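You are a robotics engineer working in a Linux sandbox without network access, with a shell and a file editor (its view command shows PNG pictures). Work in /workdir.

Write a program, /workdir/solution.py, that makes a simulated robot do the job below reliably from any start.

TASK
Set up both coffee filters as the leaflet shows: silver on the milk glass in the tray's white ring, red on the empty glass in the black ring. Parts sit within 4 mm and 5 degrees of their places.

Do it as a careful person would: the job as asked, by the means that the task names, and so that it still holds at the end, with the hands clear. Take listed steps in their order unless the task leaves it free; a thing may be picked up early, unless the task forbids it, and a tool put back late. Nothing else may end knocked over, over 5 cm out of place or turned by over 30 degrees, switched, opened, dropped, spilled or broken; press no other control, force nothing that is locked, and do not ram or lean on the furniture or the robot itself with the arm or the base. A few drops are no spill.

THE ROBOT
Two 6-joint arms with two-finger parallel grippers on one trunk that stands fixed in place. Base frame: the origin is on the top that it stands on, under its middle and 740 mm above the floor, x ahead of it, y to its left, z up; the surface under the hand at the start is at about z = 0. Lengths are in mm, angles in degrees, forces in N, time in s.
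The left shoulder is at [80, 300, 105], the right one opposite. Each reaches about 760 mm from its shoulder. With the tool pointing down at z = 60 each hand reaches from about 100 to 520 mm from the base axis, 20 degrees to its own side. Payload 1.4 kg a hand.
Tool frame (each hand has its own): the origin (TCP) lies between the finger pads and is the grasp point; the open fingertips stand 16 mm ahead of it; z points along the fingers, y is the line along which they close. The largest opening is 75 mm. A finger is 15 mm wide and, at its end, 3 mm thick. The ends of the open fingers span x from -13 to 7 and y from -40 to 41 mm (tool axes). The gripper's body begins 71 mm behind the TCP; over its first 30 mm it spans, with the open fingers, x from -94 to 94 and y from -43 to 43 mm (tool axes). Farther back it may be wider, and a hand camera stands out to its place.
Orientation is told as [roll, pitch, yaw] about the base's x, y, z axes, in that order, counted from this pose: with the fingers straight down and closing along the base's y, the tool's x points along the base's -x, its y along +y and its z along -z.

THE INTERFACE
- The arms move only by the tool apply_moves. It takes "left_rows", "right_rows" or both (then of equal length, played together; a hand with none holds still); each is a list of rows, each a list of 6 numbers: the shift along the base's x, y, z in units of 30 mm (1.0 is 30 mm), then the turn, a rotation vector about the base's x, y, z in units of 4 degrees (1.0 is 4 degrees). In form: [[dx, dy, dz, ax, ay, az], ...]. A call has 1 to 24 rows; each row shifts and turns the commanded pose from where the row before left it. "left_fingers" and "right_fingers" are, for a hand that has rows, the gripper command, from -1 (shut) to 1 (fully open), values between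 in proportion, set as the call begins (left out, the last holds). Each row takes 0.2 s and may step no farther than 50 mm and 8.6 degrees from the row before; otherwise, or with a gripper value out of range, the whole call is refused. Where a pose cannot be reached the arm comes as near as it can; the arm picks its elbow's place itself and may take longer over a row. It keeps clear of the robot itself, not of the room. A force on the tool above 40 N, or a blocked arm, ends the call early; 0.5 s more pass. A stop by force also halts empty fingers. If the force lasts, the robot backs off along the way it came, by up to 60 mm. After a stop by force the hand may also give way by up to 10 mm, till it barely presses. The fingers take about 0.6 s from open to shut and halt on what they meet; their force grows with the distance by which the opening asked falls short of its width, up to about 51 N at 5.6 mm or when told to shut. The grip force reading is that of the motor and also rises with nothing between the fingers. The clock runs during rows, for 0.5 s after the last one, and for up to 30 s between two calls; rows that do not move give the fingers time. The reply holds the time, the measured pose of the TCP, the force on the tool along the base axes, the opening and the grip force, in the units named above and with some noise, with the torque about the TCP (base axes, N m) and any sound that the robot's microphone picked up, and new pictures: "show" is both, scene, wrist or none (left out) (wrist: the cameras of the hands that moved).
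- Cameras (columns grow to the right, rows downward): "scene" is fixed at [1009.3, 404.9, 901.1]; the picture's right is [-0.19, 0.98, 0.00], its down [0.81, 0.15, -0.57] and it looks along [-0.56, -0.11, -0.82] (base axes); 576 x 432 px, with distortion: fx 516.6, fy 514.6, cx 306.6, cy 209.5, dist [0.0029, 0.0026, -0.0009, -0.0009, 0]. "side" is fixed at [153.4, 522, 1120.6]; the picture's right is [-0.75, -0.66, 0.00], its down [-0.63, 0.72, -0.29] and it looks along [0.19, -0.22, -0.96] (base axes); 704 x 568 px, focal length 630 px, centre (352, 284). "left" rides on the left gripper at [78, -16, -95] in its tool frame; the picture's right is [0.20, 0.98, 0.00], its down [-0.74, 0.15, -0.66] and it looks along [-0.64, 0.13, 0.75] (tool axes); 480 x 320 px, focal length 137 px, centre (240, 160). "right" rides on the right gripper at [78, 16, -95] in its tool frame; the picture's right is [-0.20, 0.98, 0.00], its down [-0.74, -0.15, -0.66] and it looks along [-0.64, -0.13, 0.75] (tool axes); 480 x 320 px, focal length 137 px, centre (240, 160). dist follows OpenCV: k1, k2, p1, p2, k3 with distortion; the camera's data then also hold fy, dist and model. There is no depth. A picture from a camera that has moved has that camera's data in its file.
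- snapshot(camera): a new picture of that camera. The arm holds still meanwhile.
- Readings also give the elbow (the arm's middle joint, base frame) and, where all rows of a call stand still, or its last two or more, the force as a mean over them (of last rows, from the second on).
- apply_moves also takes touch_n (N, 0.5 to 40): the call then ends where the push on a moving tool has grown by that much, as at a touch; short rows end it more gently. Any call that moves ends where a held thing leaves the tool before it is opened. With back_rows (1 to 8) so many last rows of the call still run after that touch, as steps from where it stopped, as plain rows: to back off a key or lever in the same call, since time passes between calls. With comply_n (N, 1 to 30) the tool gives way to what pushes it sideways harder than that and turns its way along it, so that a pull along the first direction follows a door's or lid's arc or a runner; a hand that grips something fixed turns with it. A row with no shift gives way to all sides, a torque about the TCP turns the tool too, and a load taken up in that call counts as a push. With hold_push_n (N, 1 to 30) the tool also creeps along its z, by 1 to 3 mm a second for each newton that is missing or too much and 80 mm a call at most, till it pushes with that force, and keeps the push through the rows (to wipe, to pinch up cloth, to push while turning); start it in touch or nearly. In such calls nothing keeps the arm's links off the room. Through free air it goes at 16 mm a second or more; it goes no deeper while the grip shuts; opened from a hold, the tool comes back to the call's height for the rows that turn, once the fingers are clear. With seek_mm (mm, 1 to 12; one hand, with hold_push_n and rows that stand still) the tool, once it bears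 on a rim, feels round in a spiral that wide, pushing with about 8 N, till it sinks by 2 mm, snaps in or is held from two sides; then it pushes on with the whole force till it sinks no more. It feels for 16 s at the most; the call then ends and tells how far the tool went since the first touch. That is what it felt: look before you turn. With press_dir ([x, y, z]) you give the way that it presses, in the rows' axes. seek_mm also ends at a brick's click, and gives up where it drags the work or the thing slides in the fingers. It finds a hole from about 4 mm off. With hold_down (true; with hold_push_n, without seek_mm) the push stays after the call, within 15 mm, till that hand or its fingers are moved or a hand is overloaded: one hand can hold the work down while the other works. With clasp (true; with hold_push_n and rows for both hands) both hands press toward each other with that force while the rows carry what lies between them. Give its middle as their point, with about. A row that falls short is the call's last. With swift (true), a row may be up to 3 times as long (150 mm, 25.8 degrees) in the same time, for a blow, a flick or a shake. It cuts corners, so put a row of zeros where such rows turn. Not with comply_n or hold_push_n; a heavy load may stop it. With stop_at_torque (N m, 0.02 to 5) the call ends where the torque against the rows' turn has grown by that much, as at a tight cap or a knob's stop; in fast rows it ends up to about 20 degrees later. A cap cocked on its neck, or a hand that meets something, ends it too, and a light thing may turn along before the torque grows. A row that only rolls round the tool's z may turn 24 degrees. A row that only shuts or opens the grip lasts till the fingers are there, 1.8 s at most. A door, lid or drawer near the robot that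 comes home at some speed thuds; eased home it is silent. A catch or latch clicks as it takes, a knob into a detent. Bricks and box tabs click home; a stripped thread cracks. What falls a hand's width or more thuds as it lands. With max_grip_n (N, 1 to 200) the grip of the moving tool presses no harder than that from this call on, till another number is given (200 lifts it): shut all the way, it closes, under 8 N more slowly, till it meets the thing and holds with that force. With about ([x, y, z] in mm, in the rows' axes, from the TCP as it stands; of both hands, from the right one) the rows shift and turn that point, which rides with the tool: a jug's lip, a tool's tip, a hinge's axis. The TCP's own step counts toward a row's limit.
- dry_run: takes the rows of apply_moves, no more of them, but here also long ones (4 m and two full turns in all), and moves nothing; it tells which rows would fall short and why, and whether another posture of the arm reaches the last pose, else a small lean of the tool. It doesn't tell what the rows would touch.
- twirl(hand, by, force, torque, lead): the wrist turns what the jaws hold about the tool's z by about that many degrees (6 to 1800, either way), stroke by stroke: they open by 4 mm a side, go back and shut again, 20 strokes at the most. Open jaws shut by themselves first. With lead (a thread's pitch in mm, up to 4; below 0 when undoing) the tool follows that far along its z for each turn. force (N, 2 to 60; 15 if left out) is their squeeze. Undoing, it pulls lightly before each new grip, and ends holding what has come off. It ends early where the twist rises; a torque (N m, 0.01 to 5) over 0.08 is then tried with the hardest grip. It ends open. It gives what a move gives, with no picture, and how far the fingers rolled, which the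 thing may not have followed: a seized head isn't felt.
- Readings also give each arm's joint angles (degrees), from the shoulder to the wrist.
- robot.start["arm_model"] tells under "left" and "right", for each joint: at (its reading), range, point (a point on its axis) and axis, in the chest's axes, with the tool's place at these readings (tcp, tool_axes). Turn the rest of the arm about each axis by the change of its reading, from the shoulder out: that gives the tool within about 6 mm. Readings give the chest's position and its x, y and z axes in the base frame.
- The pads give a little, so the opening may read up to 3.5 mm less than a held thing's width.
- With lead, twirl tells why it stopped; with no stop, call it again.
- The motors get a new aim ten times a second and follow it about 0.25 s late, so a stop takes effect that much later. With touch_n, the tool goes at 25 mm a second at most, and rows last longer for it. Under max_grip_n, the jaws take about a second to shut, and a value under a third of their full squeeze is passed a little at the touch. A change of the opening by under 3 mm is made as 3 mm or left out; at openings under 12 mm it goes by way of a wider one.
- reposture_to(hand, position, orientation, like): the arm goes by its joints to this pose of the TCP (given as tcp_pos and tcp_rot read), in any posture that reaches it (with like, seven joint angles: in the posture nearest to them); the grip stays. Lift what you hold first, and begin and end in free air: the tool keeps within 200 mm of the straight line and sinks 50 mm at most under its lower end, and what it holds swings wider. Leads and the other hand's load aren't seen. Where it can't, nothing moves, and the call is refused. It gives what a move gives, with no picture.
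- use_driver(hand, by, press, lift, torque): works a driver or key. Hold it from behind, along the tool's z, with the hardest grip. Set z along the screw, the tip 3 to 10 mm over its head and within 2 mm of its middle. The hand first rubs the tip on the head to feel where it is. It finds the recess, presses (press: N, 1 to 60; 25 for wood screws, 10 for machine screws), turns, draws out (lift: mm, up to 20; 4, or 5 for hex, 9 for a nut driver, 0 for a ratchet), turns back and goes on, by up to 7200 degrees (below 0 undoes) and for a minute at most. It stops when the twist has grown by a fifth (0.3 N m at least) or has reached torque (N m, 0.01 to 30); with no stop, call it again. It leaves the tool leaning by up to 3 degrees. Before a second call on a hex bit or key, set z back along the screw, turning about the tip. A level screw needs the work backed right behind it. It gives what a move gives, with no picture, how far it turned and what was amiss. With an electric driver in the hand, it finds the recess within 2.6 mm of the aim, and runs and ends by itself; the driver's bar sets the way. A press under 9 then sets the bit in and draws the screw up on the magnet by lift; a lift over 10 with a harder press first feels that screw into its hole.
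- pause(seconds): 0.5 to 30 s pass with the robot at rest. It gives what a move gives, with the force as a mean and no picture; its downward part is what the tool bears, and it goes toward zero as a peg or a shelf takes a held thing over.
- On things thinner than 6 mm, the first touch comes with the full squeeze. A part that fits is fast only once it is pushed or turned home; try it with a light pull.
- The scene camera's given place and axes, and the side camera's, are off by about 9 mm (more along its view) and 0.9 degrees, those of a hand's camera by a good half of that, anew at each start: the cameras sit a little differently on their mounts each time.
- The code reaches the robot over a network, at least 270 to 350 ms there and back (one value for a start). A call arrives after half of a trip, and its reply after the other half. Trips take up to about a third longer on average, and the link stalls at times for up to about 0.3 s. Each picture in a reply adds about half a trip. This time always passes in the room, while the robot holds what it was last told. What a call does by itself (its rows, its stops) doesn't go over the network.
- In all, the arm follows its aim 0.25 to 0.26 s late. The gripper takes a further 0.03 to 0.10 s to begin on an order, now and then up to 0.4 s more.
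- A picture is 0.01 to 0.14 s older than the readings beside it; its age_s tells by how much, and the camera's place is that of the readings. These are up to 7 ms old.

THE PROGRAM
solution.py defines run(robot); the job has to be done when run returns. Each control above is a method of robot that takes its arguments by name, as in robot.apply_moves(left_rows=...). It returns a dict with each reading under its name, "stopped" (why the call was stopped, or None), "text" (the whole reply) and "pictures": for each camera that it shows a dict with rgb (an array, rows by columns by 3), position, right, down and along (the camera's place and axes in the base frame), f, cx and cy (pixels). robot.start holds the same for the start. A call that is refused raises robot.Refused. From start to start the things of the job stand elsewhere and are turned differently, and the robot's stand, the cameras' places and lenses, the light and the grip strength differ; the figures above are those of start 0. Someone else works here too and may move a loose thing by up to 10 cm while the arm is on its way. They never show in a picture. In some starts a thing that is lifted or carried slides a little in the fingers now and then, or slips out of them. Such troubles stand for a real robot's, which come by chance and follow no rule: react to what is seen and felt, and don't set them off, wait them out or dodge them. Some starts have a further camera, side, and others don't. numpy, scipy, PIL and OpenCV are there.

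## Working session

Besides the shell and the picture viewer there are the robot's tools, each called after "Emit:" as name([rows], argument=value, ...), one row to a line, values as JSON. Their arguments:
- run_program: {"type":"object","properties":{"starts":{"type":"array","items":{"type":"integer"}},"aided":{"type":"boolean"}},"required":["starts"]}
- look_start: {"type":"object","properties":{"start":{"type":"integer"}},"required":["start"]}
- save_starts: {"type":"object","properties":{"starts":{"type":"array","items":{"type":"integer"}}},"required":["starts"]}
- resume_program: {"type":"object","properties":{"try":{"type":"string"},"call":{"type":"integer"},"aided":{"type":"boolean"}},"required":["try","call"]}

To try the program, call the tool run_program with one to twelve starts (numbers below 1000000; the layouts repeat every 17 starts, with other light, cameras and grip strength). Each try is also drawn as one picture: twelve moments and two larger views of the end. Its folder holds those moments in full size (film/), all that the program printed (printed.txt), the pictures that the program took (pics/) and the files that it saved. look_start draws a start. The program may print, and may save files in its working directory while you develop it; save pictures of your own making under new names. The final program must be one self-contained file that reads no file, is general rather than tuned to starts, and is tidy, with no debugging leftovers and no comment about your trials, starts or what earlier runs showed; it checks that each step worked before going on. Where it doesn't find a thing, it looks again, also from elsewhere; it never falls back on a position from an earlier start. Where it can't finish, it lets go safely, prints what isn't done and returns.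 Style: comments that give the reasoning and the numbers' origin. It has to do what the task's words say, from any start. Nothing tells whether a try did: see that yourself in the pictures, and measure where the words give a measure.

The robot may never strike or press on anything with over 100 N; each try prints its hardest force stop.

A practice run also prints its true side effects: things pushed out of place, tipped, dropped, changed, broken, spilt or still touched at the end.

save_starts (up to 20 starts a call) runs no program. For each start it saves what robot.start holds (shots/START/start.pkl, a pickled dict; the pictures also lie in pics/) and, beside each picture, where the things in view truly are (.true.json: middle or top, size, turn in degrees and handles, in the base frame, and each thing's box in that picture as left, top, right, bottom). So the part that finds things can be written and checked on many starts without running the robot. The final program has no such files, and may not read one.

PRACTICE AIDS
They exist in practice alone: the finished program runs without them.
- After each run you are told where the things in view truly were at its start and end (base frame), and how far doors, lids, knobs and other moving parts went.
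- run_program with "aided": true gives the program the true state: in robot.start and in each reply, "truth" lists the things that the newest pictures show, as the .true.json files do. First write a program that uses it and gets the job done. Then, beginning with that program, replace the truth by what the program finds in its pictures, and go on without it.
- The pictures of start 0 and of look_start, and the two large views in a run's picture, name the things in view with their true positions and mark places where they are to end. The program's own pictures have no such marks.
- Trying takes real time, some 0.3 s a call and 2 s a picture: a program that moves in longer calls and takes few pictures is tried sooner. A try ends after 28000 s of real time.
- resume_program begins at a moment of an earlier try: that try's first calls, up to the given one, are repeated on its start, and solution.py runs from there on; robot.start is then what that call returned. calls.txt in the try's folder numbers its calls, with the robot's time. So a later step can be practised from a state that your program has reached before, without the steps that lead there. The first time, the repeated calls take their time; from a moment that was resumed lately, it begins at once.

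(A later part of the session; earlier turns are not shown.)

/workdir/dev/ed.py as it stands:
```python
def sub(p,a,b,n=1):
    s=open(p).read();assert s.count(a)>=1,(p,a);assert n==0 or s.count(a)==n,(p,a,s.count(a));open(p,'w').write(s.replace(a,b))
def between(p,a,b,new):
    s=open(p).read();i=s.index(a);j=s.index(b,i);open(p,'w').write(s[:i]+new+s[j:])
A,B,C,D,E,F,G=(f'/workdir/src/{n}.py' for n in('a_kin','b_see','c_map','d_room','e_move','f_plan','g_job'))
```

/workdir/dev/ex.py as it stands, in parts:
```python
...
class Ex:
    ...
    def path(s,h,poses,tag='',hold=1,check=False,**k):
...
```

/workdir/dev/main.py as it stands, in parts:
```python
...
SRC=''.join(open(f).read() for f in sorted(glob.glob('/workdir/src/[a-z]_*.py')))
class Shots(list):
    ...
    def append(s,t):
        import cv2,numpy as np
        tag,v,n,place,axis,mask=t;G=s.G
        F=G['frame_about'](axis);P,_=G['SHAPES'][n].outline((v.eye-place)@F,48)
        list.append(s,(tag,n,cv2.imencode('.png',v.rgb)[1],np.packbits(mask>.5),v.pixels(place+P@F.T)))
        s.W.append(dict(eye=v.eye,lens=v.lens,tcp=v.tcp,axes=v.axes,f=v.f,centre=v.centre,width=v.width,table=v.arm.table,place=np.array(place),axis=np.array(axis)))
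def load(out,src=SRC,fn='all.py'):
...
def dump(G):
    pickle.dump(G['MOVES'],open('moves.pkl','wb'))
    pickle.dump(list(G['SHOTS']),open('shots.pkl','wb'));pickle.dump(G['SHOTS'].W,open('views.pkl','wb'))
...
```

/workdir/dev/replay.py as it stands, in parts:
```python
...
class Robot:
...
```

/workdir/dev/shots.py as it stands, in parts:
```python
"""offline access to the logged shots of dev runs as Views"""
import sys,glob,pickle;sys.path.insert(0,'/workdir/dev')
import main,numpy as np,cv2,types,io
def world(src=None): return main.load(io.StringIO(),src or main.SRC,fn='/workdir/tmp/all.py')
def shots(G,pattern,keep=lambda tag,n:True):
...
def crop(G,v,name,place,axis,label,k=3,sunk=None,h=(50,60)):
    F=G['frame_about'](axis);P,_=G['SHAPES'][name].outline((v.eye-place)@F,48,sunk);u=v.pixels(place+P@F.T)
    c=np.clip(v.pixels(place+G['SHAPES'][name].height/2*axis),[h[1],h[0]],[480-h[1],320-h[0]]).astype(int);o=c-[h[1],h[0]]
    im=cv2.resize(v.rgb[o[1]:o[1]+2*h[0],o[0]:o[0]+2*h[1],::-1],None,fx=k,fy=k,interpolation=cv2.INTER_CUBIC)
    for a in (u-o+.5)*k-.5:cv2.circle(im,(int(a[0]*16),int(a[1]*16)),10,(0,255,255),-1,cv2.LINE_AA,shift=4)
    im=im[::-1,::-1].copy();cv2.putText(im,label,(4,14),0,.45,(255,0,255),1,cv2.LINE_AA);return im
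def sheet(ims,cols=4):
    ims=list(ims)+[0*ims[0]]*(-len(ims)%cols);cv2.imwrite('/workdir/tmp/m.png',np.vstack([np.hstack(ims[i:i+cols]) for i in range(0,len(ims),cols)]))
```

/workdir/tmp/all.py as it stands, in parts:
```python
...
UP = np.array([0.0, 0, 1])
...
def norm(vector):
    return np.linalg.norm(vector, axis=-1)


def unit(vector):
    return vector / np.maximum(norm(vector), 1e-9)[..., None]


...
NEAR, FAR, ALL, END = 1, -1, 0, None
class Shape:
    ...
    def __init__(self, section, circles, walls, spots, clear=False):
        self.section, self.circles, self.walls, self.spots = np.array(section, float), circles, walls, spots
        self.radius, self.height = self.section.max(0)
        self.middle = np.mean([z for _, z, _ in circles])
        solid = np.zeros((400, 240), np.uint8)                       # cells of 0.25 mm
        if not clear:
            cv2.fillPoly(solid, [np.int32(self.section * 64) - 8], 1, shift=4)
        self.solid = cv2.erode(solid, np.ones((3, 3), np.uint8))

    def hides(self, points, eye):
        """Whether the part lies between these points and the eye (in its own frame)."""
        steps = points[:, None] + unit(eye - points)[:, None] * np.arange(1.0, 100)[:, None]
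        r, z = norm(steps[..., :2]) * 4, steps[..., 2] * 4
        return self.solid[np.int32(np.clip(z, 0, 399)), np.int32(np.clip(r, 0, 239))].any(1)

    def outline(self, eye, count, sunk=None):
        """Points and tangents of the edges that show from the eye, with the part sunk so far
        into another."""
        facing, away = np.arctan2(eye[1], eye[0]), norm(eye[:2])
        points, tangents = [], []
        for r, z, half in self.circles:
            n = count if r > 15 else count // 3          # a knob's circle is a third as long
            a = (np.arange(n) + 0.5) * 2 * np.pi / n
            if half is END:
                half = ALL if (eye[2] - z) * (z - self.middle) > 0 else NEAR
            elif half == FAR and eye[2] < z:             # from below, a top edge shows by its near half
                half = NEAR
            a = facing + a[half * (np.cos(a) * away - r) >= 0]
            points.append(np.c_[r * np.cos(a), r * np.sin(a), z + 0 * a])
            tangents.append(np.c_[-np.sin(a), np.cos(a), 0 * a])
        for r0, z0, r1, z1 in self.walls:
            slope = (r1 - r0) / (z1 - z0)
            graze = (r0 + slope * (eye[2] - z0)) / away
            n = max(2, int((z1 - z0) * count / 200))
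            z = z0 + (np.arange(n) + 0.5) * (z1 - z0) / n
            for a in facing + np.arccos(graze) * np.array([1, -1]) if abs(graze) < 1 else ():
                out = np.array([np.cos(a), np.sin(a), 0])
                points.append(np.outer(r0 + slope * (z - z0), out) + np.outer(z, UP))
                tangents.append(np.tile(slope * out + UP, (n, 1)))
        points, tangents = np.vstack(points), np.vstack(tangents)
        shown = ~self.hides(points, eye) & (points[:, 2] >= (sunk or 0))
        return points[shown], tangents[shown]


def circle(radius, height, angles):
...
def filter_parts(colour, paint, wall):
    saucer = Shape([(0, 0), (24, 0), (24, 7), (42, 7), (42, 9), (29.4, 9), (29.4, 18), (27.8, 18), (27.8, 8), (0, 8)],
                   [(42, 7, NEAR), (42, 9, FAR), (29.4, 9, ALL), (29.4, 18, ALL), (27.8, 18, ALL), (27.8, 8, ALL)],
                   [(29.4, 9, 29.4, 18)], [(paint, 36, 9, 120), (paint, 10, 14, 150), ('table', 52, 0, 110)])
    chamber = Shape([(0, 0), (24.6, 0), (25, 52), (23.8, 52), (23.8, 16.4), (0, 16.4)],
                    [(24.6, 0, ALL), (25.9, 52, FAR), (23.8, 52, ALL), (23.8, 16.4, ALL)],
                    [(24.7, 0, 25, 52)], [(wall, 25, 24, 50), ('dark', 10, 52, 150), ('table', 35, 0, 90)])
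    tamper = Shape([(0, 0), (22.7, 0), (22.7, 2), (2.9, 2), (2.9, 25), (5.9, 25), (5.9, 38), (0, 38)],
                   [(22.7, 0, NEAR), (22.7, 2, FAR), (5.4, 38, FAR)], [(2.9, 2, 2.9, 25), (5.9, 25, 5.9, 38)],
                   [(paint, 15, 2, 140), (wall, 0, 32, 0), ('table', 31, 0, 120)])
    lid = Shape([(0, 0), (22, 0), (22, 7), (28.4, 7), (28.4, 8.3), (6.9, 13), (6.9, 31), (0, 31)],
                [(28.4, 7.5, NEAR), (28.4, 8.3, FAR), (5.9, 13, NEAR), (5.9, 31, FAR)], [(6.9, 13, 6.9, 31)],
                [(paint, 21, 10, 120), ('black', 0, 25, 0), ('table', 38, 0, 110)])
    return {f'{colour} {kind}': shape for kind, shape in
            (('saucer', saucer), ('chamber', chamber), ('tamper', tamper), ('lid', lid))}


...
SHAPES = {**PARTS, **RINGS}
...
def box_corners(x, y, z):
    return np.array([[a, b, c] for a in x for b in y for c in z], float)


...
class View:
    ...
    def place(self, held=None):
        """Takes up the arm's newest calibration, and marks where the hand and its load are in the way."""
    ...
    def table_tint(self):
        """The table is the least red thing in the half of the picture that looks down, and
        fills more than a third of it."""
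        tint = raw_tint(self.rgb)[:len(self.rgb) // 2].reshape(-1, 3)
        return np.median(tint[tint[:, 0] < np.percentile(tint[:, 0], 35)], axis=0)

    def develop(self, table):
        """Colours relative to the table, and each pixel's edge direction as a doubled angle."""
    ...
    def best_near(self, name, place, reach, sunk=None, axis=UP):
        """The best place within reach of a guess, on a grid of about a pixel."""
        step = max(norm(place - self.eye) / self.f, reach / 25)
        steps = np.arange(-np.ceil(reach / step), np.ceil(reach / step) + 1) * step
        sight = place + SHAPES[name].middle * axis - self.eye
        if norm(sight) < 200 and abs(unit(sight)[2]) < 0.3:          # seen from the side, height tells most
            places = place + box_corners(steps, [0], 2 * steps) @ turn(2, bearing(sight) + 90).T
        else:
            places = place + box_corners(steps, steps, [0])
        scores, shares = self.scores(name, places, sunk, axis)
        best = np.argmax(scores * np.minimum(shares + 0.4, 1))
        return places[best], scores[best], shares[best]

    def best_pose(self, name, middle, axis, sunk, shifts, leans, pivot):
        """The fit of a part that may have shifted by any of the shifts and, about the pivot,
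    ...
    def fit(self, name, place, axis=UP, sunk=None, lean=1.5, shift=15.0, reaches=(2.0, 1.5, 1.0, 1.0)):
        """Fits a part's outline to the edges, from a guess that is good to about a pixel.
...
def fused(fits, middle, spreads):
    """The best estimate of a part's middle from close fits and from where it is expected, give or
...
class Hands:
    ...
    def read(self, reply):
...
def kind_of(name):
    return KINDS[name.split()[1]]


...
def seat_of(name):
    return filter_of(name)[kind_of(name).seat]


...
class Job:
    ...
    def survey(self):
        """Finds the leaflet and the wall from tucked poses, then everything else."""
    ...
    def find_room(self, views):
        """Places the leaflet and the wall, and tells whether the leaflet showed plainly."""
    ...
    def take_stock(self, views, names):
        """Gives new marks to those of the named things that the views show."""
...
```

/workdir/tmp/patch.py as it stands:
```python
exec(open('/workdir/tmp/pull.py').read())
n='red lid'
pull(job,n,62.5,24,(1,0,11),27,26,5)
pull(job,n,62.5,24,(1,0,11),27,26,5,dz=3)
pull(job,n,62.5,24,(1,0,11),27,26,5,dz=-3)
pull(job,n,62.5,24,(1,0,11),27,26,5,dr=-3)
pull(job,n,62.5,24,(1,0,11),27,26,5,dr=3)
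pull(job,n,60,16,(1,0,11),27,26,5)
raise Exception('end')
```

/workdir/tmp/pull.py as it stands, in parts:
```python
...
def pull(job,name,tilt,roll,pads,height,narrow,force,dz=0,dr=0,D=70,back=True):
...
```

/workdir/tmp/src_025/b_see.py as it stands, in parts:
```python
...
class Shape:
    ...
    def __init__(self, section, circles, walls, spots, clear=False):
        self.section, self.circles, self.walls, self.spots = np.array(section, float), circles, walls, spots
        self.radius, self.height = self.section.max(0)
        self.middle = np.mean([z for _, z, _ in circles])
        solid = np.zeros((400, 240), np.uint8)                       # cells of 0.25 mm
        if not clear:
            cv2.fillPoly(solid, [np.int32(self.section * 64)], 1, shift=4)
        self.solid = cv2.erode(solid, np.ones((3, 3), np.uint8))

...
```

View /workdir/tmp/m.png

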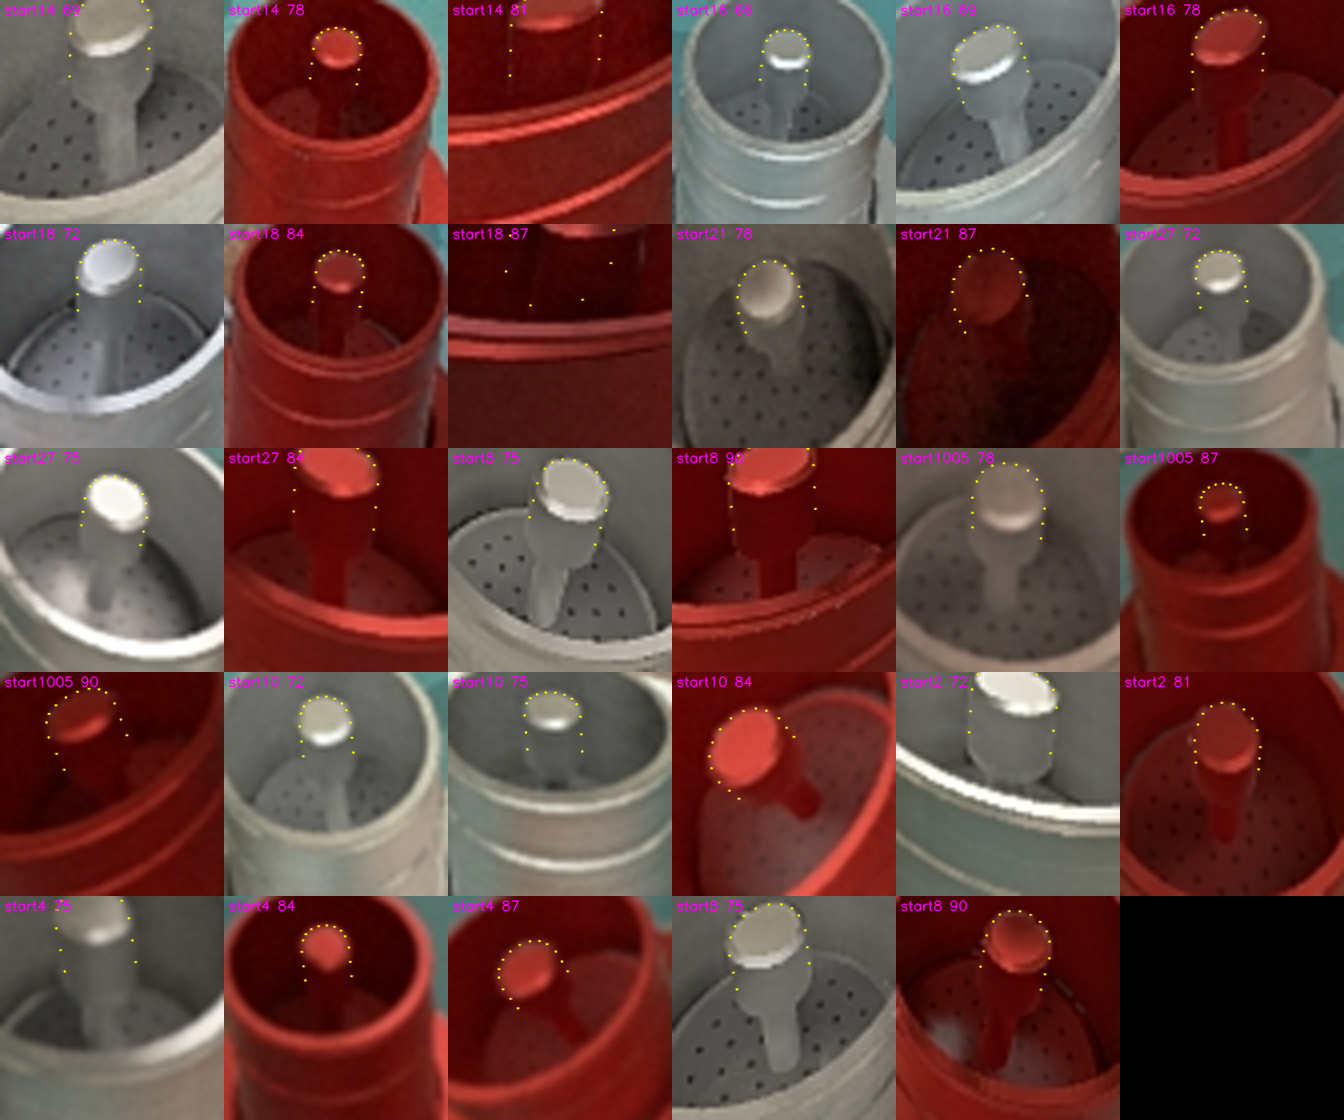

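```bash
cd /workdir && cat > tmp/a.py <<'E'
import sys;sys.path.insert(0,'/workdir/dev')
from shots import *
from collections import defaultdict
fix=main.SRC.replace("np.int32(self.section * 64)]","np.int32(self.section * 64) - 8]")
V={'old':main.SRC,'fix':fix,'all':fix.replace("(5.4, 38, FAR)","(5.4, 38, ALL)"),'all0':main.SRC.replace("(5.4, 38, FAR)","(5.4, 38, ALL)")}
out={}
for key,src in V.items():
    G=world(src);globals().update({k:v for k,v in G.items() if k not in('sample',)})
    groups=defaultdict(list)
    for s in shots(G,'0[12]*',lambda t,n:t=='inspect'):groups[s.run,s.name].append(s)
    res=defaultdict(list)
    for (run,n),S in groups.items():
        if seat_of(n).endswith('ring') or (run,seat_of(n)) not in groups:continue
        B=groups[run,seat_of(n)][-4:];part=kind_of(n);base=np.median([b.place for b in B],0);place=base+part.level*UP;middle=place+SHAPES[n].middle*UP
        prev=groups.get((run,n.replace('lid','tamper'))) if n.endswith('lid') else B
        if key.startswith('all') and not n.endswith('tamper') or not prev:continue
        for sign,views in(('pos',S[-4:]),('neg',prev[-4:])):
            F=[]
            for s in views:
                v=s.view;across=unit(np.cross(middle-v.eye,UP));shifts=box_corners(np.arange(-8,9),[0],np.arange(-8,14))@np.array([across,across,UP])
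                f=v.best_pose(n,middle,UP,min(part.depth,20),shifts,box_corners(*[np.arange(-12,13,4)]*2,[0]),middle)
                F.append((f.quality,f.share,norm(f.middle-v.eye),norm(np.cross(f.middle-middle,unit(middle-v.eye))),np.degrees(norm(f.axis[:2])),f))
            good=[f[-1] for f in F if f[0]>.45 and f[1]>.5 and f[2]<260]
            m=fused(good,middle,(5,5,3)) if good else middle*np.nan
            res[n.split()[1],sign].append((run,n,[f[:5] for f in F],m-middle,[norm(np.cross(f.middle-m,unit(m-f.view.eye))) for f in good]))
    out[key]=dict(res)
    for k,R in sorted(res.items()):
        q=np.array([sorted([f[0]*(f[1]>.5)*(f[2]<260) for f in r[2]]+[0]*4)[::-1][:3] for r in R])
        off=np.array([np.hypot(*r[3][:2]) for r in R]);hi=np.array([r[3][2] for r in R]);P=lambda x:np.nanpercentile(x,[0,50,100]).round(2) if np.isfinite(x).any() else None
        print(key,k,len(R),'q1',P(q[:,0]),'q2',P(q[:,1]),'q3',P(q[:,2]),'off',P(off),'hi',P(hi))
pickle.dump(out,open('/workdir/tmp/insp.pkl','wb'))
E
time python3 tmp/a.py
```

```text
old ('chamber', 'neg') 22 q1 [0.34 0.42 0.56] q2 [0.19 0.32 0.47] q3 [0.16 0.29 0.39] off [1.52 5.45 7.8 ] hi [-7.71  6.68 13.  ]
old ('chamber', 'pos') 22 q1 [0.78 0.89 0.95] q2 [0.77 0.86 0.92] q3 [0.73 0.85 0.91] off [0.12 0.87 2.19] hi [-0.79  0.65  2.09]
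old ('lid', 'neg') 22 q1 [0.63 0.71 0.82] q2 [0.57 0.65 0.74] q3 [0.51 0.62 0.72] off [0.19 1.33 3.  ] hi [-8.58 -5.45  0.29]
old ('lid', 'pos') 22 q1 [0.9  0.95 0.97] q2 [0.87 0.93 0.95] q3 [0.78 0.89 0.94] off [0.27 0.83 2.21] hi [-0.9   0.05  0.58]
old ('saucer', 'neg') 22 q1 [0.48 0.58 0.7 ] q2 [0.46 0.53 0.6 ] q3 [0.28 0.49 0.58] off [0.08 0.78 2.43] hi [-10.73  -8.49  -6.96]
old ('saucer', 'pos') 22 q1 [0.76 0.86 0.9 ] q2 [0.69 0.81 0.86] q3 [0.65 0.77 0.83] off [0.24 0.96 1.81] hi [-2.37 -0.9   0.06]
old ('tamper', 'neg') 22 q1 [0.53 0.68 0.8 ] q2 [0.48 0.57 0.64] q3 [0.4  0.53 0.63] off [1.15 3.44 7.98] hi [ 4.09  7.92 12.77]
old ('tamper', 'pos') 22 q1 [0.92 0.98 0.99] q2 [0.88 0.95 0.98] q3 [0.73 0.93 0.98] off [0.35 1.19 3.72] hi [-1.37 -0.28  1.77]
fix ('chamber', 'neg') 22 q1 [0.34 0.42 0.56] q2 [0.19 0.32 0.47] q3 [0.16 0.29 0.39] off [1.52 5.45 7.8 ] hi [-7.71  6.68 13.  ]
fix ('chamber', 'pos') 22 q1 [0.78 0.89 0.95] q2 [0.77 0.86 0.92] q3 [0.73 0.85 0.91] off [0.12 0.87 2.19] hi [-0.79  0.65  2.09]
fix ('lid', 'neg') 22 q1 [0.56 0.65 0.73] q2 [0.53 0.6  0.68] q3 [0.46 0.56 0.65] off [0.26 1.01 3.9 ] hi [-9.22 -7.17 -2.44]
fix ('lid', 'pos') 22 q1 [0.89 0.93 0.96] q2 [0.88 0.92 0.93] q3 [0.78 0.88 0.92] off [0.25 0.83 2.38] hi [-0.66  0.06  0.63]
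fix ('saucer', 'neg') 22 q1 [0.51 0.59 0.71] q2 [0.44 0.53 0.61] q3 [0.28 0.5  0.57] off [0.11 0.67 3.27] hi [-10.33  -8.69  -4.73]
fix ('saucer', 'pos') 22 q1 [0.76 0.85 0.89] q2 [0.68 0.79 0.84] q3 [0.64 0.75 0.82] off [0.22 0.92 1.68] hi [-2.41 -0.89  0.08]
fix ('tamper', 'neg') 22 q1 [0.34 0.4  0.52] q2 [0.3  0.35 0.44] q3 [0.26 0.32 0.4 ] off [6.67 6.72 9.13] hi [-1.79  1.54  3.61]
fix ('tamper', 'pos') 22 q1 [0.68 0.86 0.95] q2 [0.64 0.83 0.92] q3 [0.49 0.76 0.89] off [0.17 1.57 2.78] hi [-2.23 -0.41  2.04]
all ('tamper', 'neg') 22 q1 [0.21 0.47 0.62] q2 [0.18 0.27 0.54] q3 [0.14 0.22 0.37] off [1.71 3.78 6.88] hi [1.62 3.76 9.02]
all ('tamper', 'pos') 22 q1 [0.74 0.89 0.95] q2 [0.7  0.85 0.93] q3 [0.65 0.82 0.9 ] off [0.22 0.9  2.19] hi [0.21 1.3  4.38]
all0 ('tamper', 'neg') 22 q1 [0.28 0.65 0.88] q2 [0.23 0.46 0.76] q3 [0.22 0.31 0.54] off [0.43 3.94 7.31] hi [ 1.63  6.71 12.64]
all0 ('tamper', 'pos') 22 q1 [0.92 0.95 0.99] q2 [0.88 0.93 0.97] q3 [0.8  0.91 0.96] off [0.41 0.94 3.48] hi [0.27 1.42 3.15]
real	4m15.406s
user	4m11.340s
sys	0m3.276s
```

```bash
cd /workdir && cat dev/replay.py; grep -h "^PLACED" runs/019*/out.txt runs/025*/out.txt | awk '{k=$3; for(i=1;i<=NF;i++) if($i=="high") h=$(i+1); if(!(k in lo)||h<lo[k])lo[k]=h; if(!(k in hi)||h>hi[k])hi[k]=h} END{for(k in lo)print k,lo[k],hi[k]}'; cat > tmp/a.py <<'E'
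import re,glob,numpy as np
from collections import defaultdict
R=defaultdict(list)
for f in glob.glob('/workdir/runs/019*/out.txt')+glob.glob('/workdir/runs/02[35]*/out.txt'):
    q=[]
    for l in open(f):
        if l.startswith('  inspect'):
            a=l.split(']')[-1].split();a=list(map(float,a))
            if a[1]>.5 and a[2]<260:q.append(a[0])
        if l.startswith('PLACED'):R[l.split()[2]].append((np.median(q),len(q)));q=[]
for k,v in R.items():v=np.array(v);print(k,len(v),np.sort(v[:,0])[:5],v[:,1].min())
E
python3 tmp/a.py
```

```text
"""python3 dev/replay.py RUN [file] : feeds a run's recorded replies to a built program until its calls differ"""
import sys,glob,pickle,json,cv2,numpy as np,resource,time
class Diverged(BaseException):pass
class Robot:
    class Refused(Exception):pass
    def __init__(s,run):
        s.dir=sorted(glob.glob(f'/workdir/runs/{run}*'))[0];s.C=pickle.load(open(s.dir+'/calls.pkl','rb'));s.start=s.C[0][2];s.i=0
        s.P=sorted((f[:-4] for f in glob.glob(s.dir+'/pics/*.png') if '/000_' not in f),key=lambda f:int(f.split('/')[-1].split('_')[0]))
    def apply_moves(s,**k):
        s.i+=1
        if s.i>=len(s.C):raise Diverged
        n,k0,r=s.C[s.i];h=[x for x in k if x.endswith('rows')][0]
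        if h not in k0 or np.shape(k[h])!=np.shape(k0[h]) or np.abs(np.array(k[h])-k0[h]).max()>.02 or k['show']!=k0['show']:s.i=10**6+s.i;raise Diverged
        r=dict(r,pictures={})
        if k['show']=='wrist':
            f=s.P.pop(0);r['pictures'][h[:-5]]=dict(json.load(open(f+'.json')),rgb=cv2.imread(f+'.png')[:,:,::-1].copy())
        return r
if __name__=='__main__':
    G={};f=sys.argv[2] if len(sys.argv)>2 else '/workdir/tmp/final.py';exec(compile(open(f).read(),f,'exec'),G);r=Robot(sys.argv[1]);t=time.process_time()
    try:G['Job'](r).carry_out()
    except Diverged:pass
    print('calls',r.i%10**6,'of',len(r.C),'cpu',round(time.process_time()-t),'MB',resource.getrusage(0).ru_maxrss//1024)
tamper -1.03 2.13
saucer -0.88 0.48
lid -0.44 1.03
glass -1.07 0.41
chamber -0.56 0.93
glass 22 [0.66  0.68  0.685 0.7   0.705] 3.0
saucer 22 [0.66  0.705 0.725 0.735 0.74 ] 4.0
chamber 22 [0.755 0.77  0.77  0.785 0.795] 3.0
tamper 22 [0.77  0.84  0.88  0.89  0.895] 4.0
lid 33 [0.875 0.88  0.885 0.89  0.895] 3.0
```

```bash
cd /workdir && cat > tmp/a.py <<'E'
import sys;sys.path.insert(0,'/workdir/dev')
from shots import *
fix=main.SRC.replace("np.int32(self.section * 64)]","np.int32(self.section * 64) - 8]")
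for r in(None,21,22,22.7,23.4):
    src=fix if r is None else fix.replace("[(28.4, 7.5, NEAR),",f"[({r}, 0, NEAR), (28.4, 7.5, NEAR),").replace("(22, 0), (22, 7)",f"({r}, 0), ({r}, 7)")
    G=world(src);o=[];ims=[];hov=None
    for s in shots(G,'036*',lambda t,n:t=='locate'):
        if s.i%6==0:hov=s.place*[1,1,0];continue
        m=G['Mark'](s.name,hov,0);f=G['measure'](s.view,m,3,.35,.3);o.append(f'{(f.place-hov).round(1)} {f.quality:.2f}');ims.append(crop(G,s.view,s.name,f.place,f.axis,str(s.i),4,None,(40,50)))
    print(r,*o)
    if r==22:sheet(ims,3)
E
python3 tmp/a.py
```

```text
None [ 2.1 -0.  -0.2] 0.79 [ 2.8 -1.   0.2] 0.76 [ 0.9 -0.5 -0.3] 0.81 [ 0.1 -1.   0.3] 0.82 [ 3.9 -1.5  1.1] 0.78 [ 0.3  0.4 -0.4] 0.76
21 [-0.6  0.9 -0.3] 0.82 [-0.4  0.3  0.1] 0.80 [ 3.6 -1.8 -0.3] 0.83 [-1.6 -0.1  0.3] 0.84 [-1.2  1.   0.6] 0.74 [ 2.7 -0.7  0.4] 0.84
22 [ 1.8 -0.  -0.3] 0.84 [ 1.6 -0.5  0.2] 0.81 [ 5.4 -2.7 -0. ] 0.83 [ 0.2 -0.9  0.3] 0.86 [0.7 0.5 1.1] 0.78 [ 9.3 -3.1 -0.2] 0.79
22.7 [ 2.3 -0.2 -0.2] 0.83 [ 2.2 -0.6  0.2] 0.81 [ 1.3 -0.6 -0.4] 0.75 [ 0.3 -1.   0.3] 0.86 [1.2 0.6 1. ] 0.79 [ 9.3 -2.8 -0.5] 0.83
23.4 [ 1.1  0.2 -0.2] 0.79 [ 2.3 -0.7  0.2] 0.79 [ 4.4 -0.6 -0.2] 0.76 [ 0.5 -1.1  0.3] 0.84 [2.5 0.1 1.1] 0.78 [ 0.7 -0.4  0.3] 0.67
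```

View /workdir/tmp/m.png

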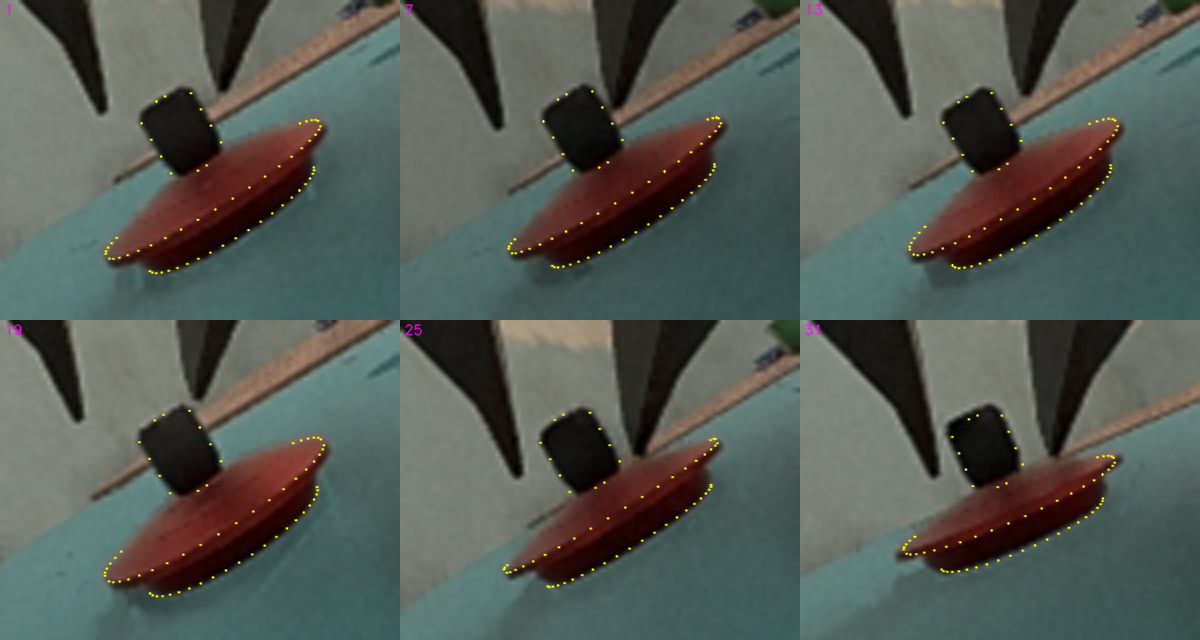

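```bash
cd /workdir && cat > tmp/a.py <<'E'
import sys;sys.path.insert(0,'/workdir/dev')
from shots import *
from collections import defaultdict
np.set_printoptions(precision=2,suppress=True)
fix=main.SRC.replace("np.int32(self.section * 64)]","np.int32(self.section * 64) - 8]")
V={'old':main.SRC,'fix':fix,'all':fix.replace("(5.4, 38, FAR)","(5.4, 38, ALL)")};Gs={k:world(s) for k,s in V.items()}
R=defaultdict(list)
for s in shots(Gs['old'],'0[12]*',lambda t,n:t in('locate','shut','track') and not n.endswith(('glass','ring'))):
    row=[]
    for k,G in Gs.items():
        sunk=None if abs(s.place[2])<5 and s.tag=='locate' else 0 if s.tag!='locate' else min(G['kind_of'](s.name).depth,20)
        v=s.view;v.__class__=G['View'];f=v.fit(s.name,s.place,s.axis,sunk);row.append(np.r_[v.lens@(f.middle-s.place-G['SHAPES'][s.name].middle*s.axis),f.quality,f.share])
    R[s.tag,s.name.split()[1]].append(row)
for k,r in sorted(R.items()):
    r=np.array(r);print(k,len(r),'q',*[np.percentile(r[:,i,3],[0,10,50]) for i in range(3)],'share min',r[:,:,4].min(0))
    for i in(1,2):
        d=r[:,i,:3]-r[:,0,:3]
        if i==1 or k[1]=='tamper':print('      d',i,d.mean(0),d.std(0),np.abs(d).max(0))
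E
time python3 tmp/a.py; grep -h "^  locate" runs/01[6-9]*/out.txt runs/02[35]*/out.txt | python3 -c "
import sys,re,numpy as np
for l in sys.stdin:
    a=re.findall(r'\[(.*?)\]',l)
    if len(a)==3:
        o=np.array(a[2].split(),float)
        if abs(o[2])>1.5 or np.hypot(*o[:2])>3:print(l.strip()[:130])"
```

```text
('locate', 'chamber') 104 q [0.44 0.72 0.84] [0.44 0.72 0.84] [0.44 0.72 0.84] share min [0.8 0.8 0.8]
      d 1 [0. 0. 0.] [0. 0. 0.] [0. 0. 0.]
('locate', 'lid') 48 q [0.81 0.88 0.93] [0.82 0.88 0.92] [0.82 0.88 0.92] share min [0.83 0.86 0.86]
      d 1 [ 0.   -0.    0.03] [0.06 0.09 0.23] [0.19 0.32 0.86]
('locate', 'saucer') 67 q [0.59 0.67 0.77] [0.58 0.66 0.75] [0.58 0.66 0.75] share min [0.7  0.72 0.72]
      d 1 [-0.01  0.   -0.04] [0.04 0.07 0.16] [0.13 0.26 0.73]
('locate', 'tamper') 58 q [-0.02  0.86  0.94] [0.   0.76 0.89] [0.01 0.63 0.82] share min [0.96 0.95 0.95]
      d 1 [ 0.03  0.12 -0.35] [0.22 0.53 2.23] [ 1.44  2.92 11.08]
      d 2 [ 0.03  0.07 -0.19] [0.33 0.59 2.08] [ 1.99  3.38 12.4 ]
('shut', 'chamber') 29 q [0.59 0.76 0.9 ] [0.59 0.76 0.9 ] [0.59 0.76 0.9 ] share min [0.6 0.6 0.6]
      d 1 [0. 0. 0.] [0. 0. 0.] [0. 0. 0.]
('shut', 'lid') 24 q [0.26 0.92 0.97] [0.18 0.92 0.97] [0.18 0.92 0.97] share min [0.65 0.58 0.58]
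      d 1 [-0.05  0.05 -0.04] [0.18 0.35 0.86] [0.86 1.73 4.05]
('shut', 'saucer') 22 q [0.66 0.71 0.79] [0.65 0.7  0.8 ] [0.65 0.7  0.8 ] share min [0.71 0.7  0.7 ]
      d 1 [-0.01  0.01 -0.02] [0.05 0.04 0.15] [0.16 0.14 0.31]
('shut', 'tamper') 28 q [0.54 0.87 0.97] [0.53 0.84 0.94] [0.53 0.84 0.93] share min [0.7  0.64 0.57]
      d 1 [ 0.04 -0.    0.  ] [0.11 0.16 0.47] [0.39 0.45 1.26]
      d 2 [ 0.04 -0.    0.  ] [0.11 0.16 0.47] [0.39 0.45 1.26]
('track', 'chamber') 1 q [0.85 0.85 0.85] [0.85 0.85 0.85] [0.85 0.85 0.85] share min [0.66 0.66 0.66]
      d 1 [0. 0. 0.] [0. 0. 0.] [0. 0. 0.]
locate red chamber [ 718.77 -401.41    0.21] [-4.21  0.38  2.56] 0.84 0.95 -> [-2.39  0.48  2.21]
locate black ring [ 252.81 -321.32    8.93] [-1.41  1.65 -4.15] 0.82 0.59 -> [-2.91  2.76 -0.14]
locate black ring [ 338.06 -338.81    8.91] [-0.8   0.21 -7.31] 0.82 0.58 -> [-3.39  1.6  -0.19]
locate empty glass [709.94 460.58  -0.1 ] [-2.75  0.27  2.56] 0.6 0.85 -> [-1.92  0.6   2.52]
locate red chamber [ 271.33 -502.05    0.54] [-3.36 -0.09  2.35] 0.42 0.99 -> [-1.68 -0.07  2.08]
locate silver tamper [ 798.16 -267.68    0.11] [-0.94  0.7   2.28] 0.78 0.99 -> [ 0.11 -0.07  2.05]
locate silver chamber [678.23 225.24   0.22] [ 0.8  -3.14  1.41] 0.67 1.0 -> [ 0.45 -3.06  1.47]
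real	0m14.873s
user	0m14.717s
sys	0m0.312s
```

```bash
cd /workdir && cat > tmp/a.py <<'E'
import sys;sys.path.insert(0,'/workdir/dev')
from shots import *
from collections import defaultdict
np.set_printoptions(precision=2,suppress=True)
fix=main.SRC.replace("np.int32(self.section * 64)]","np.int32(self.section * 64) - 8]")
V={'fix':fix,**{f'{r},{z}':fix.replace("(5.4, 38, FAR)",f"(5.4, 38, FAR), ({r}, {z}, NEAR)") for r,z in((5.9,37.5),(5.9,37),(5.9,36.4))}}
for key,src in V.items():
    G=world(src);globals().update({k:v for k,v in G.items() if k not in('sample',)})
    groups=defaultdict(list);Q=[]
    for s in shots(G,'0[12]*',lambda t,n:t=='inspect' and n.endswith(('tamper','chamber')) or t=='locate' and n.endswith('tamper')):
        if s.tag=='locate':
            if abs(s.place[2])<5:Q.append(s.view.fit(s.name,s.place,s.axis).quality)
        else:groups[s.run,s.name].append(s)
    res=defaultdict(list)
    for (run,n),S in groups.items():
        if not n.endswith('tamper'):continue
        B=groups[run,seat_of(n)][-4:];part=kind_of(n);base=np.median([b.place for b in B],0);place=base+part.level*UP;middle=place+SHAPES[n].middle*UP
        for sign,views in(('pos',S[-4:]),('neg',B)):
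            F=[]
            for s in views:
                v=s.view;across=unit(np.cross(middle-v.eye,UP));shifts=box_corners(np.arange(-8,9),[0],np.arange(-8,14))@np.array([across,across,UP])
                f=v.best_pose(n,middle,UP,20,shifts,box_corners(*[np.arange(-12,13,4)]*2,[0]),middle)
                if f.share>.5 and norm(f.middle-v.eye)<260:F.append(f)
            good=[f for f in F if f.quality>.45]
            res[sign].append((np.median([f.quality for f in F]),(fused(good,middle,(5,5,3))-middle)[2] if good else np.nan))
    p,n=np.array(res['pos']),np.array(res['neg'])
    print(key,'table',np.percentile(Q,[0,10,50]),'pos',np.sort(p[:,0])[[0,1,2,11]],'hi',np.percentile(p[:,1],[0,50,100]),'neg',np.sort(n[:,0])[-3:])
E
time python3 tmp/a.py
```

```text
fix table [0.   0.81 0.9 ] pos [0.57 0.66 0.73 0.8 ] hi [-2.23 -0.41  2.04] neg [0.37 0.4  0.42]
5.9,37.5 table [0.01 0.76 0.83] pos [0.67 0.71 0.77 0.84] hi [-1.24  0.01  2.4 ] neg [0.35 0.36 0.36]
5.9,37 table [0.01 0.76 0.84] pos [0.68 0.72 0.78 0.84] hi [-1.72 -0.47  2.07] neg [0.26 0.37 0.37]
5.9,36.4 table [0.02 0.77 0.84] pos [0.69 0.71 0.79 0.83] hi [-1.89 -0.79  2.43] neg [0.25 0.27 0.29]
real	0m49.116s
user	0m47.703s
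sys	0m1.331s
```

```bash
cd /workdir && cp -r src tmp/src_036 && python3 - <<'E'
import sys;sys.path.insert(0,'dev')
from ed import *
sub(B,"""        solid = np.zeros((400, 240), np.uint8)                       # cells of 0.25 mm
        if not clear:
            cv2.fillPoly(solid, [np.int32(self.section * 64)], 1, shift=4)
""","""        solid = np.zeros((400, 240), np.uint8)                       # cells of 0.25 mm
        if not clear:                                                # drawn in sixteenths, from a cell's middle
            cv2.fillPoly(solid, [np.int32(self.section * 64) - 8], 1, shift=4)
""")
sub(B,"""                   [(22.7, 0, NEAR), (22.7, 2, FAR), (5.4, 38, FAR)], [(2.9, 2, 2.9, 25), (5.9, 25, 5.9, 38)],
""","""                   [(22.7, 0, NEAR), (22.7, 2, FAR), (5.9, 37, NEAR), (5.4, 38, FAR)],
                   [(2.9, 2, 2.9, 25), (5.9, 25, 5.9, 38)],
""")
sub(B,"box_corners(steps, [0], 2 * steps)","box_corners(steps, [0], steps)")
E
cat > dev/survey.py <<'E'
"""python3 dev/survey.py SRCDIR RUN... : replays the recorded surveys and prints the parts' scores"""
import sys,glob,io,json,cv2,numpy as np;sys.path.insert(0,'/workdir/dev')
import main,replay
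src=''.join(open(f).read() for f in sorted(glob.glob(sys.argv[1]+'/[a-z]_*.py')))
G=main.load(io.StringIO(),src,'/workdir/tmp/all%d.py'%len(sys.argv[1]))
for run in sys.argv[2:]:
    r=replay.Robot(run);job=G['Job'](r);views=[];out=open(r.dir+'/out.txt').read()
    for n,k,rep in r.C[1:]:
        job.hands.read(rep)
        if k.get('show')=='wrist':
            f=r.P.pop(0);arm=job.arms['right_rows' in k]
            if arm.width>20:break
            views.append(G['View'](arm,dict(json.load(open(f+'.json')),rgb=cv2.imread(f+'.png')[:,:,::-1].copy())))
    views=views[:int(out.split('\nsurvey ')[1].split()[0])]
    for a in job.arms:a.table=np.median([v.table_tint() for v in views[:12] if v.arm is a],axis=0)
    for v in views:v.develop(v.arm.table)
    job.find_room(views[:12]);job.find_room(views);job.take_stock(views,list(G['SHAPES']))
    print(run,len(job.marks),' '.join(f"{n[0]}{n.split()[1][:2]} {m.score:.2f}/{len(m.sightings)} {m.place[0]:.0f},{m.place[1]:.0f}" for n,m in sorted(job.marks.items()) if n.endswith(('tamper','lid'))),'| saucers',*[f'{m.score:.2f}' for n,m in job.marks.items() if n.endswith('saucer')],flush=True)
E
R="032_start1020 032_start1021 032_start1022 032_start1024 025_start10 025_start8 019_start14 019_start16 019_start27 023_start1005"
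(python3 dev/survey.py tmp/src_036 $R > tmp/o1 2>&1 &) ; time python3 dev/survey.py src $R > tmp/o2 2>&1; sleep 15; paste -d'\n' tmp/o1 tmp/o2
```

```text
032_start1020 12 rli 0.92/18 414,32 rta 0.56/1 734,402 sli 0.88/4 647,504 sta 0.94/9 248,-9 | saucers 0.85 0.75
032_start1020 12 rli 0.88/18 414,32 rta 0.48/1 734,402 sli 0.87/4 647,504 sta 0.81/9 247,-9 | saucers 0.81 0.72
032_start1021 12 rli 0.89/7 122,-43 rta 0.82/2 799,342 sli 0.86/3 647,502 sta 0.93/6 131,103 | saucers 0.84 0.83
032_start1021 12 rli 0.88/7 122,-43 rta 0.71/2 799,341 sli 0.84/3 648,502 sta 0.82/6 131,103 | saucers 0.82 0.80
032_start1022 12 rli 0.91/6 499,-517 rta 0.93/9 211,54 sli 0.92/5 127,-150 sta 0.81/2 805,-268 | saucers 0.86 0.86
032_start1022 12 rli 0.86/6 499,-516 rta 0.83/9 212,53 sli 0.91/5 127,-150 sta 0.64/2 805,-268 | saucers 0.83 0.83
032_start1024 12 rli 0.89/2 776,-363 rta 0.92/13 301,64 sli 0.87/5 43,-112 sta 0.91/5 447,-429 | saucers 0.86 0.83
032_start1024 12 rli 0.81/2 777,-363 rta 0.84/12 300,64 sli 0.86/5 43,-112 sta 0.80/5 447,-429 | saucers 0.83 0.82
025_start10 12 rli 0.92/4 606,-536 rta 0.93/15 327,-72 sli 0.93/13 271,-139 sta 0.94/7 380,-524 | saucers 0.88 0.86
025_start10 12 rli 0.86/4 606,-536 rta 0.85/14 327,-73 sli 0.92/13 271,-139 sta 0.81/8 379,-524 | saucers 0.85 0.80
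025_start8 12 rli 0.92/5 190,-9 rta 0.93/9 563,161 sli 0.89/7 446,529 sta 0.92/12 267,-77 | saucers 0.86 0.85
025_start8 12 rli 0.89/6 190,-9 rta 0.84/9 563,160 sli 0.89/7 446,528 sta 0.82/12 267,-77 | saucers 0.83 0.82
019_start14 12 rli 0.87/5 496,-324 rta 0.92/4 225,341 sli 0.86/5 149,147 sta 0.92/7 156,47 | saucers 0.86 0.74
019_start14 12 rli 0.83/5 496,-324 rta 0.84/4 225,341 sli 0.84/5 148,146 sta 0.83/6 156,47 | saucers 0.83 0.72
019_start16 12 rli 0.92/14 414,-110 rta 0.94/6 433,466 sli 0.93/7 165,116 sta 0.94/12 258,-80 | saucers 0.87 0.86
019_start16 12 rli 0.88/14 414,-110 rta 0.84/6 433,466 sli 0.92/7 165,116 sta 0.83/12 258,-80 | saucers 0.86 0.82
019_start27 12 rli 0.92/4 608,-535 rta 0.93/14 327,-72 sli 0.93/13 272,-139 sta 0.94/9 381,-523 | saucers 0.86 0.85
019_start27 12 rli 0.86/4 609,-535 rta 0.84/14 327,-72 sli 0.91/12 272,-139 sta 0.83/9 381,-522 | saucers 0.84 0.82
023_start1005 12 rli 0.91/7 497,-515 rta 0.92/10 212,53 sli 0.92/5 127,-149 sta 0.76/2 806,-268 | saucers 0.86 0.86
023_start1005 12 rli 0.84/7 497,-515 rta 0.83/10 212,53 sli 0.91/6 128,-150 sta 0.62/2 805,-268 | saucers 0.83 0.82
real	7m18.129s
user	6m38.837s
sys	0m4.280s
```

```bash
cd /workdir && python3 - <<'E'
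import sys;sys.path.insert(0,'dev')
from ed import *
sub(B,"""        shown = ~self.hides(points, eye) & (points[:, 2] >= (sunk or 0))
""","""        shown = ~self.hides(points, eye) & (points[:, 2] >= (sunk or 0))
        if sunk is None and norm(eye) > 240:             # from afar, a knob shows by its top alone
            shown &= (norm(points[:, :2]) > 15) | (points[:, 2] == self.height)
""")
E
(python3 dev/survey.py ./src 032_start1021 032_start1024 > tmp/o1 2>&1 &) ; time python3 dev/survey.py src 032_start1020 032_start1022 > tmp/o2 2>&1; sleep 5; cat tmp/o1 tmp/o2
```

```text
032_start1021 12 rli 0.88/7 122,-43 rta 0.89/2 800,342 sli 0.86/3 647,502 sta 0.93/6 131,103 | saucers 0.82 0.79
032_start1024 12 rli 0.89/2 777,-363 rta 0.93/13 301,64 sli 0.87/5 43,-112 sta 0.93/5 447,-429 | saucers 0.83 0.82
032_start1020 12 rli 0.92/18 414,32 rta 0.58/1 734,402 sli 0.88/4 647,504 sta 0.94/9 248,-9 | saucers 0.81 0.73
032_start1022 12 rli 0.91/6 499,-516 rta 0.92/9 211,53 sli 0.92/5 127,-150 sta 0.91/2 806,-268 | saucers 0.83 0.83
real	1m14.823s
user	1m12.629s
sys	0m0.843s
```

```bash
cd /workdir && cat > tmp/patch.py <<'E'
exec(open('/workdir/tmp/pull.py').read())
n='red lid'
pull(job,n,62.5,24,(1,0,11),27,26,5,dz=2)
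pull(job,n,62.5,24,(1,0,11),27,26,5,dz=-2)
pull(job,n,62.5,24,(1,0,11),27,26,5,dr=-3)
pull(job,n,62.5,24,(1,0,11),27,26,5,dr=3)
pull(job,n,62.5,24,(1,0,11),27,26,5)
pull(job,n,62.5,24,(1,0,11),27,26,2)
pull(job,n,65,32,(1,0,11),27,26,5)
pull(job,n,65,32,(1,0,11),27,26,5,dz=-2)
raise Exception('end')
E
```

```text
(no output)
```

Emit:
resume_program(try="032_start1024", call=44, aided=true)

```text
start 1024: the program ran to its end; ended at 485 s after 147 calls; force stops 0; side effects: none; picture: runs/037_start1024/film.png
truly, at the start (base frame, mm): coffee tray middle [318.0, -281.0, 10.0], turned -160.0 degrees; milk glass middle [730.0, -606.0, 41.0], turned 129.0 degrees; silver filter saucer middle [174.0, 131.0, 9.0], turned 156.0 degrees; silver filter chamber middle [370.0, -54.0, 26.0], turned 135.0 degrees; silver filter tamper middle [443.0, -431.0, 19.0], turned 131.0 degrees; silver filter lid middle [46.0, -114.0, 16.0], turned 98.0 degrees; empty glass middle [233.0, -110.0, 41.0], turned -60.0 degrees; red filter saucer middle [478.0, -576.0, 9.0], turned -37.0 degrees; red filter chamber middle [586.0, -452.0, 26.0], turned 10.0 degrees; red filter tamper middle [302.0, 59.0, 19.0], turned 100.0 degrees; red filter lid middle [773.0, -368.0, 16.0], turned 16.0 degrees; leaflet middle [564.0, 37.0, 133.0], turned -51.0 degrees
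truly, at the end (base frame, mm): coffee tray middle [318.0, -281.0, 10.0], turned -160.0 degrees; milk glass middle [730.0, -606.0, 41.0], turned 129.0 degrees; silver filter saucer middle [174.0, 131.0, 9.0], turned 156.0 degrees; silver filter chamber middle [370.0, -54.0, 26.0], turned 135.0 degrees; silver filter tamper middle [443.0, -431.0, 19.0], turned 131.0 degrees; silver filter lid middle [46.0, -114.0, 16.0], turned 98.0 degrees; empty glass middle [233.0, -110.0, 41.0], turned -60.0 degrees; red filter saucer middle [478.0, -576.0, 9.0], turned -37.0 degrees; red filter chamber middle [586.0, -452.0, 26.0], turned 10.0 degrees; red filter tamper middle [302.0, 59.0, 19.0], turned 100.0 degrees; red filter lid middle [812.0, -298.0, 16.0], turned 14.0 degrees; leaflet middle [564.0, 37.0, 133.0], turned -51.0 degrees
== t 62.5 r 24 elbow 43 cam 2.6 gap 14 dz 2 dr 0 F 5
err [ 0.2 -0.2 -1.1] cam 2.9 [0, 0, 0] shut 14.7 [4, 4, 4] up 14.4 [3, 5, 7] pulled 14.4 [-64, 7, 6] open [5, 2, 0] end [5, 2, 0]
== t 62.5 r 24 elbow 40 cam 2.7 gap 14 dz -2 dr 0 F 5
err [1.7 0.1 0.4] cam 0.1 [0, 0, 0] shut 16.8 [0, -1, 0] SETBACK stopped in row 5 (right hand): the held  open [1, 6, 0] end [1, 6, 0]
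== t 62.5 r 24 elbow 37 cam 2.7 gap 14 dz 0 dr -3 F 5
err [-0.1  0.3 -1. ] cam 3.2 [0, 0, 0] shut 16.8 [1, 1, 1] up 16.8 [2, 1, 11] SETBACK stopped in row 6 (right hand): the held  open [-20, 3, 0] end [-20, 3, 0]
== t 62.5 r 24 elbow 54 cam 2.5 gap 13 dz 0 dr 3 F 5
err [0.2 0.  0.3] cam 1.2 [0, 0, 0] shut 14.4 [5, 6, 4] up 14.4 [6, 6, 16] pulled 14.4 [-68, 7, 12] open [6, 22, 0] end [6, 22, 0]
== t 62.5 r 24 elbow 50 cam 2.8 gap 14 dz 0 dr 0 F 5
err [-0.9  0.2  0.7] cam 3.5 [0, 0, 0] shut 15.3 [4, 4, 3] up 14.4 [4, 6, 10] pulled 14.4 [-65, 6, 8] open [10, 11, 0] end [10, 11, 0]
== t 62.5 r 24 elbow 41 cam 2.6 gap 14 dz 0 dr 0 F 2
err [-0.3  0.1  1.6] cam 4.5 [0, 0, 0] shut 14.4 [4, 4, 3] up 14.4 [5, 4, 10] pulled 14.7 [-66, 5, 5] open [4, 2, 0] end [4, 2, 0]
== t 65 r 32 elbow 46 cam 3.9 gap 18 dz 0 dr 0 F 5
err [ 0.2 -0.2  0. ] cam 3.4 [0, 0, 0] shut 16.5 [3, 5, 2] SETBACK stopped in row 5 (right hand): the held  open [6, 11, 0] end [6, 11, 0]
== t 65 r 32 elbow 41 cam 3.9 gap 18 dz -2 dr 0 F 5
err [ 3.3 -0.5  1.5] cam -0.6 [0, 0, 0] shut 15.6 [2, 5, 3] up 15.3 [2, 5, 4] pulled 14.4 [-59, 7, 9] open [24, 12, 0] end [24, 12, 0]
end
```

```bash
cd /workdir && cat > tmp/patch.py <<'E'
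exec(open('/workdir/tmp/pull.py').read())
n='silver tamper'
pull(job,n,70,36,(1,0,11),35,24,5,D=30)
pull(job,n,70,36,(1,0,11),35,24,2,D=30,back=False)
pull(job,n,70,40,(1,0,11),34,24,5,dz=-2,D=20)
pull(job,n,70,40,(1,0,11),34,24,5,dz=2,D=20)
pull(job,n,70,40,(1,0,11),34,24,5,dr=-3,D=20)
pull(job,n,70,40,(1,0,11),34,24,5,dr=3,D=20)
pull(job,n,70,40,(1,0,11),34,24,10,D=20)
pull(job,n,70,48,(1,0,11),32,24,5,D=20)
raise Exception('end')
E
echo "032_start1022 surveyed" > tmp/resume
```

```text
(no output)
```

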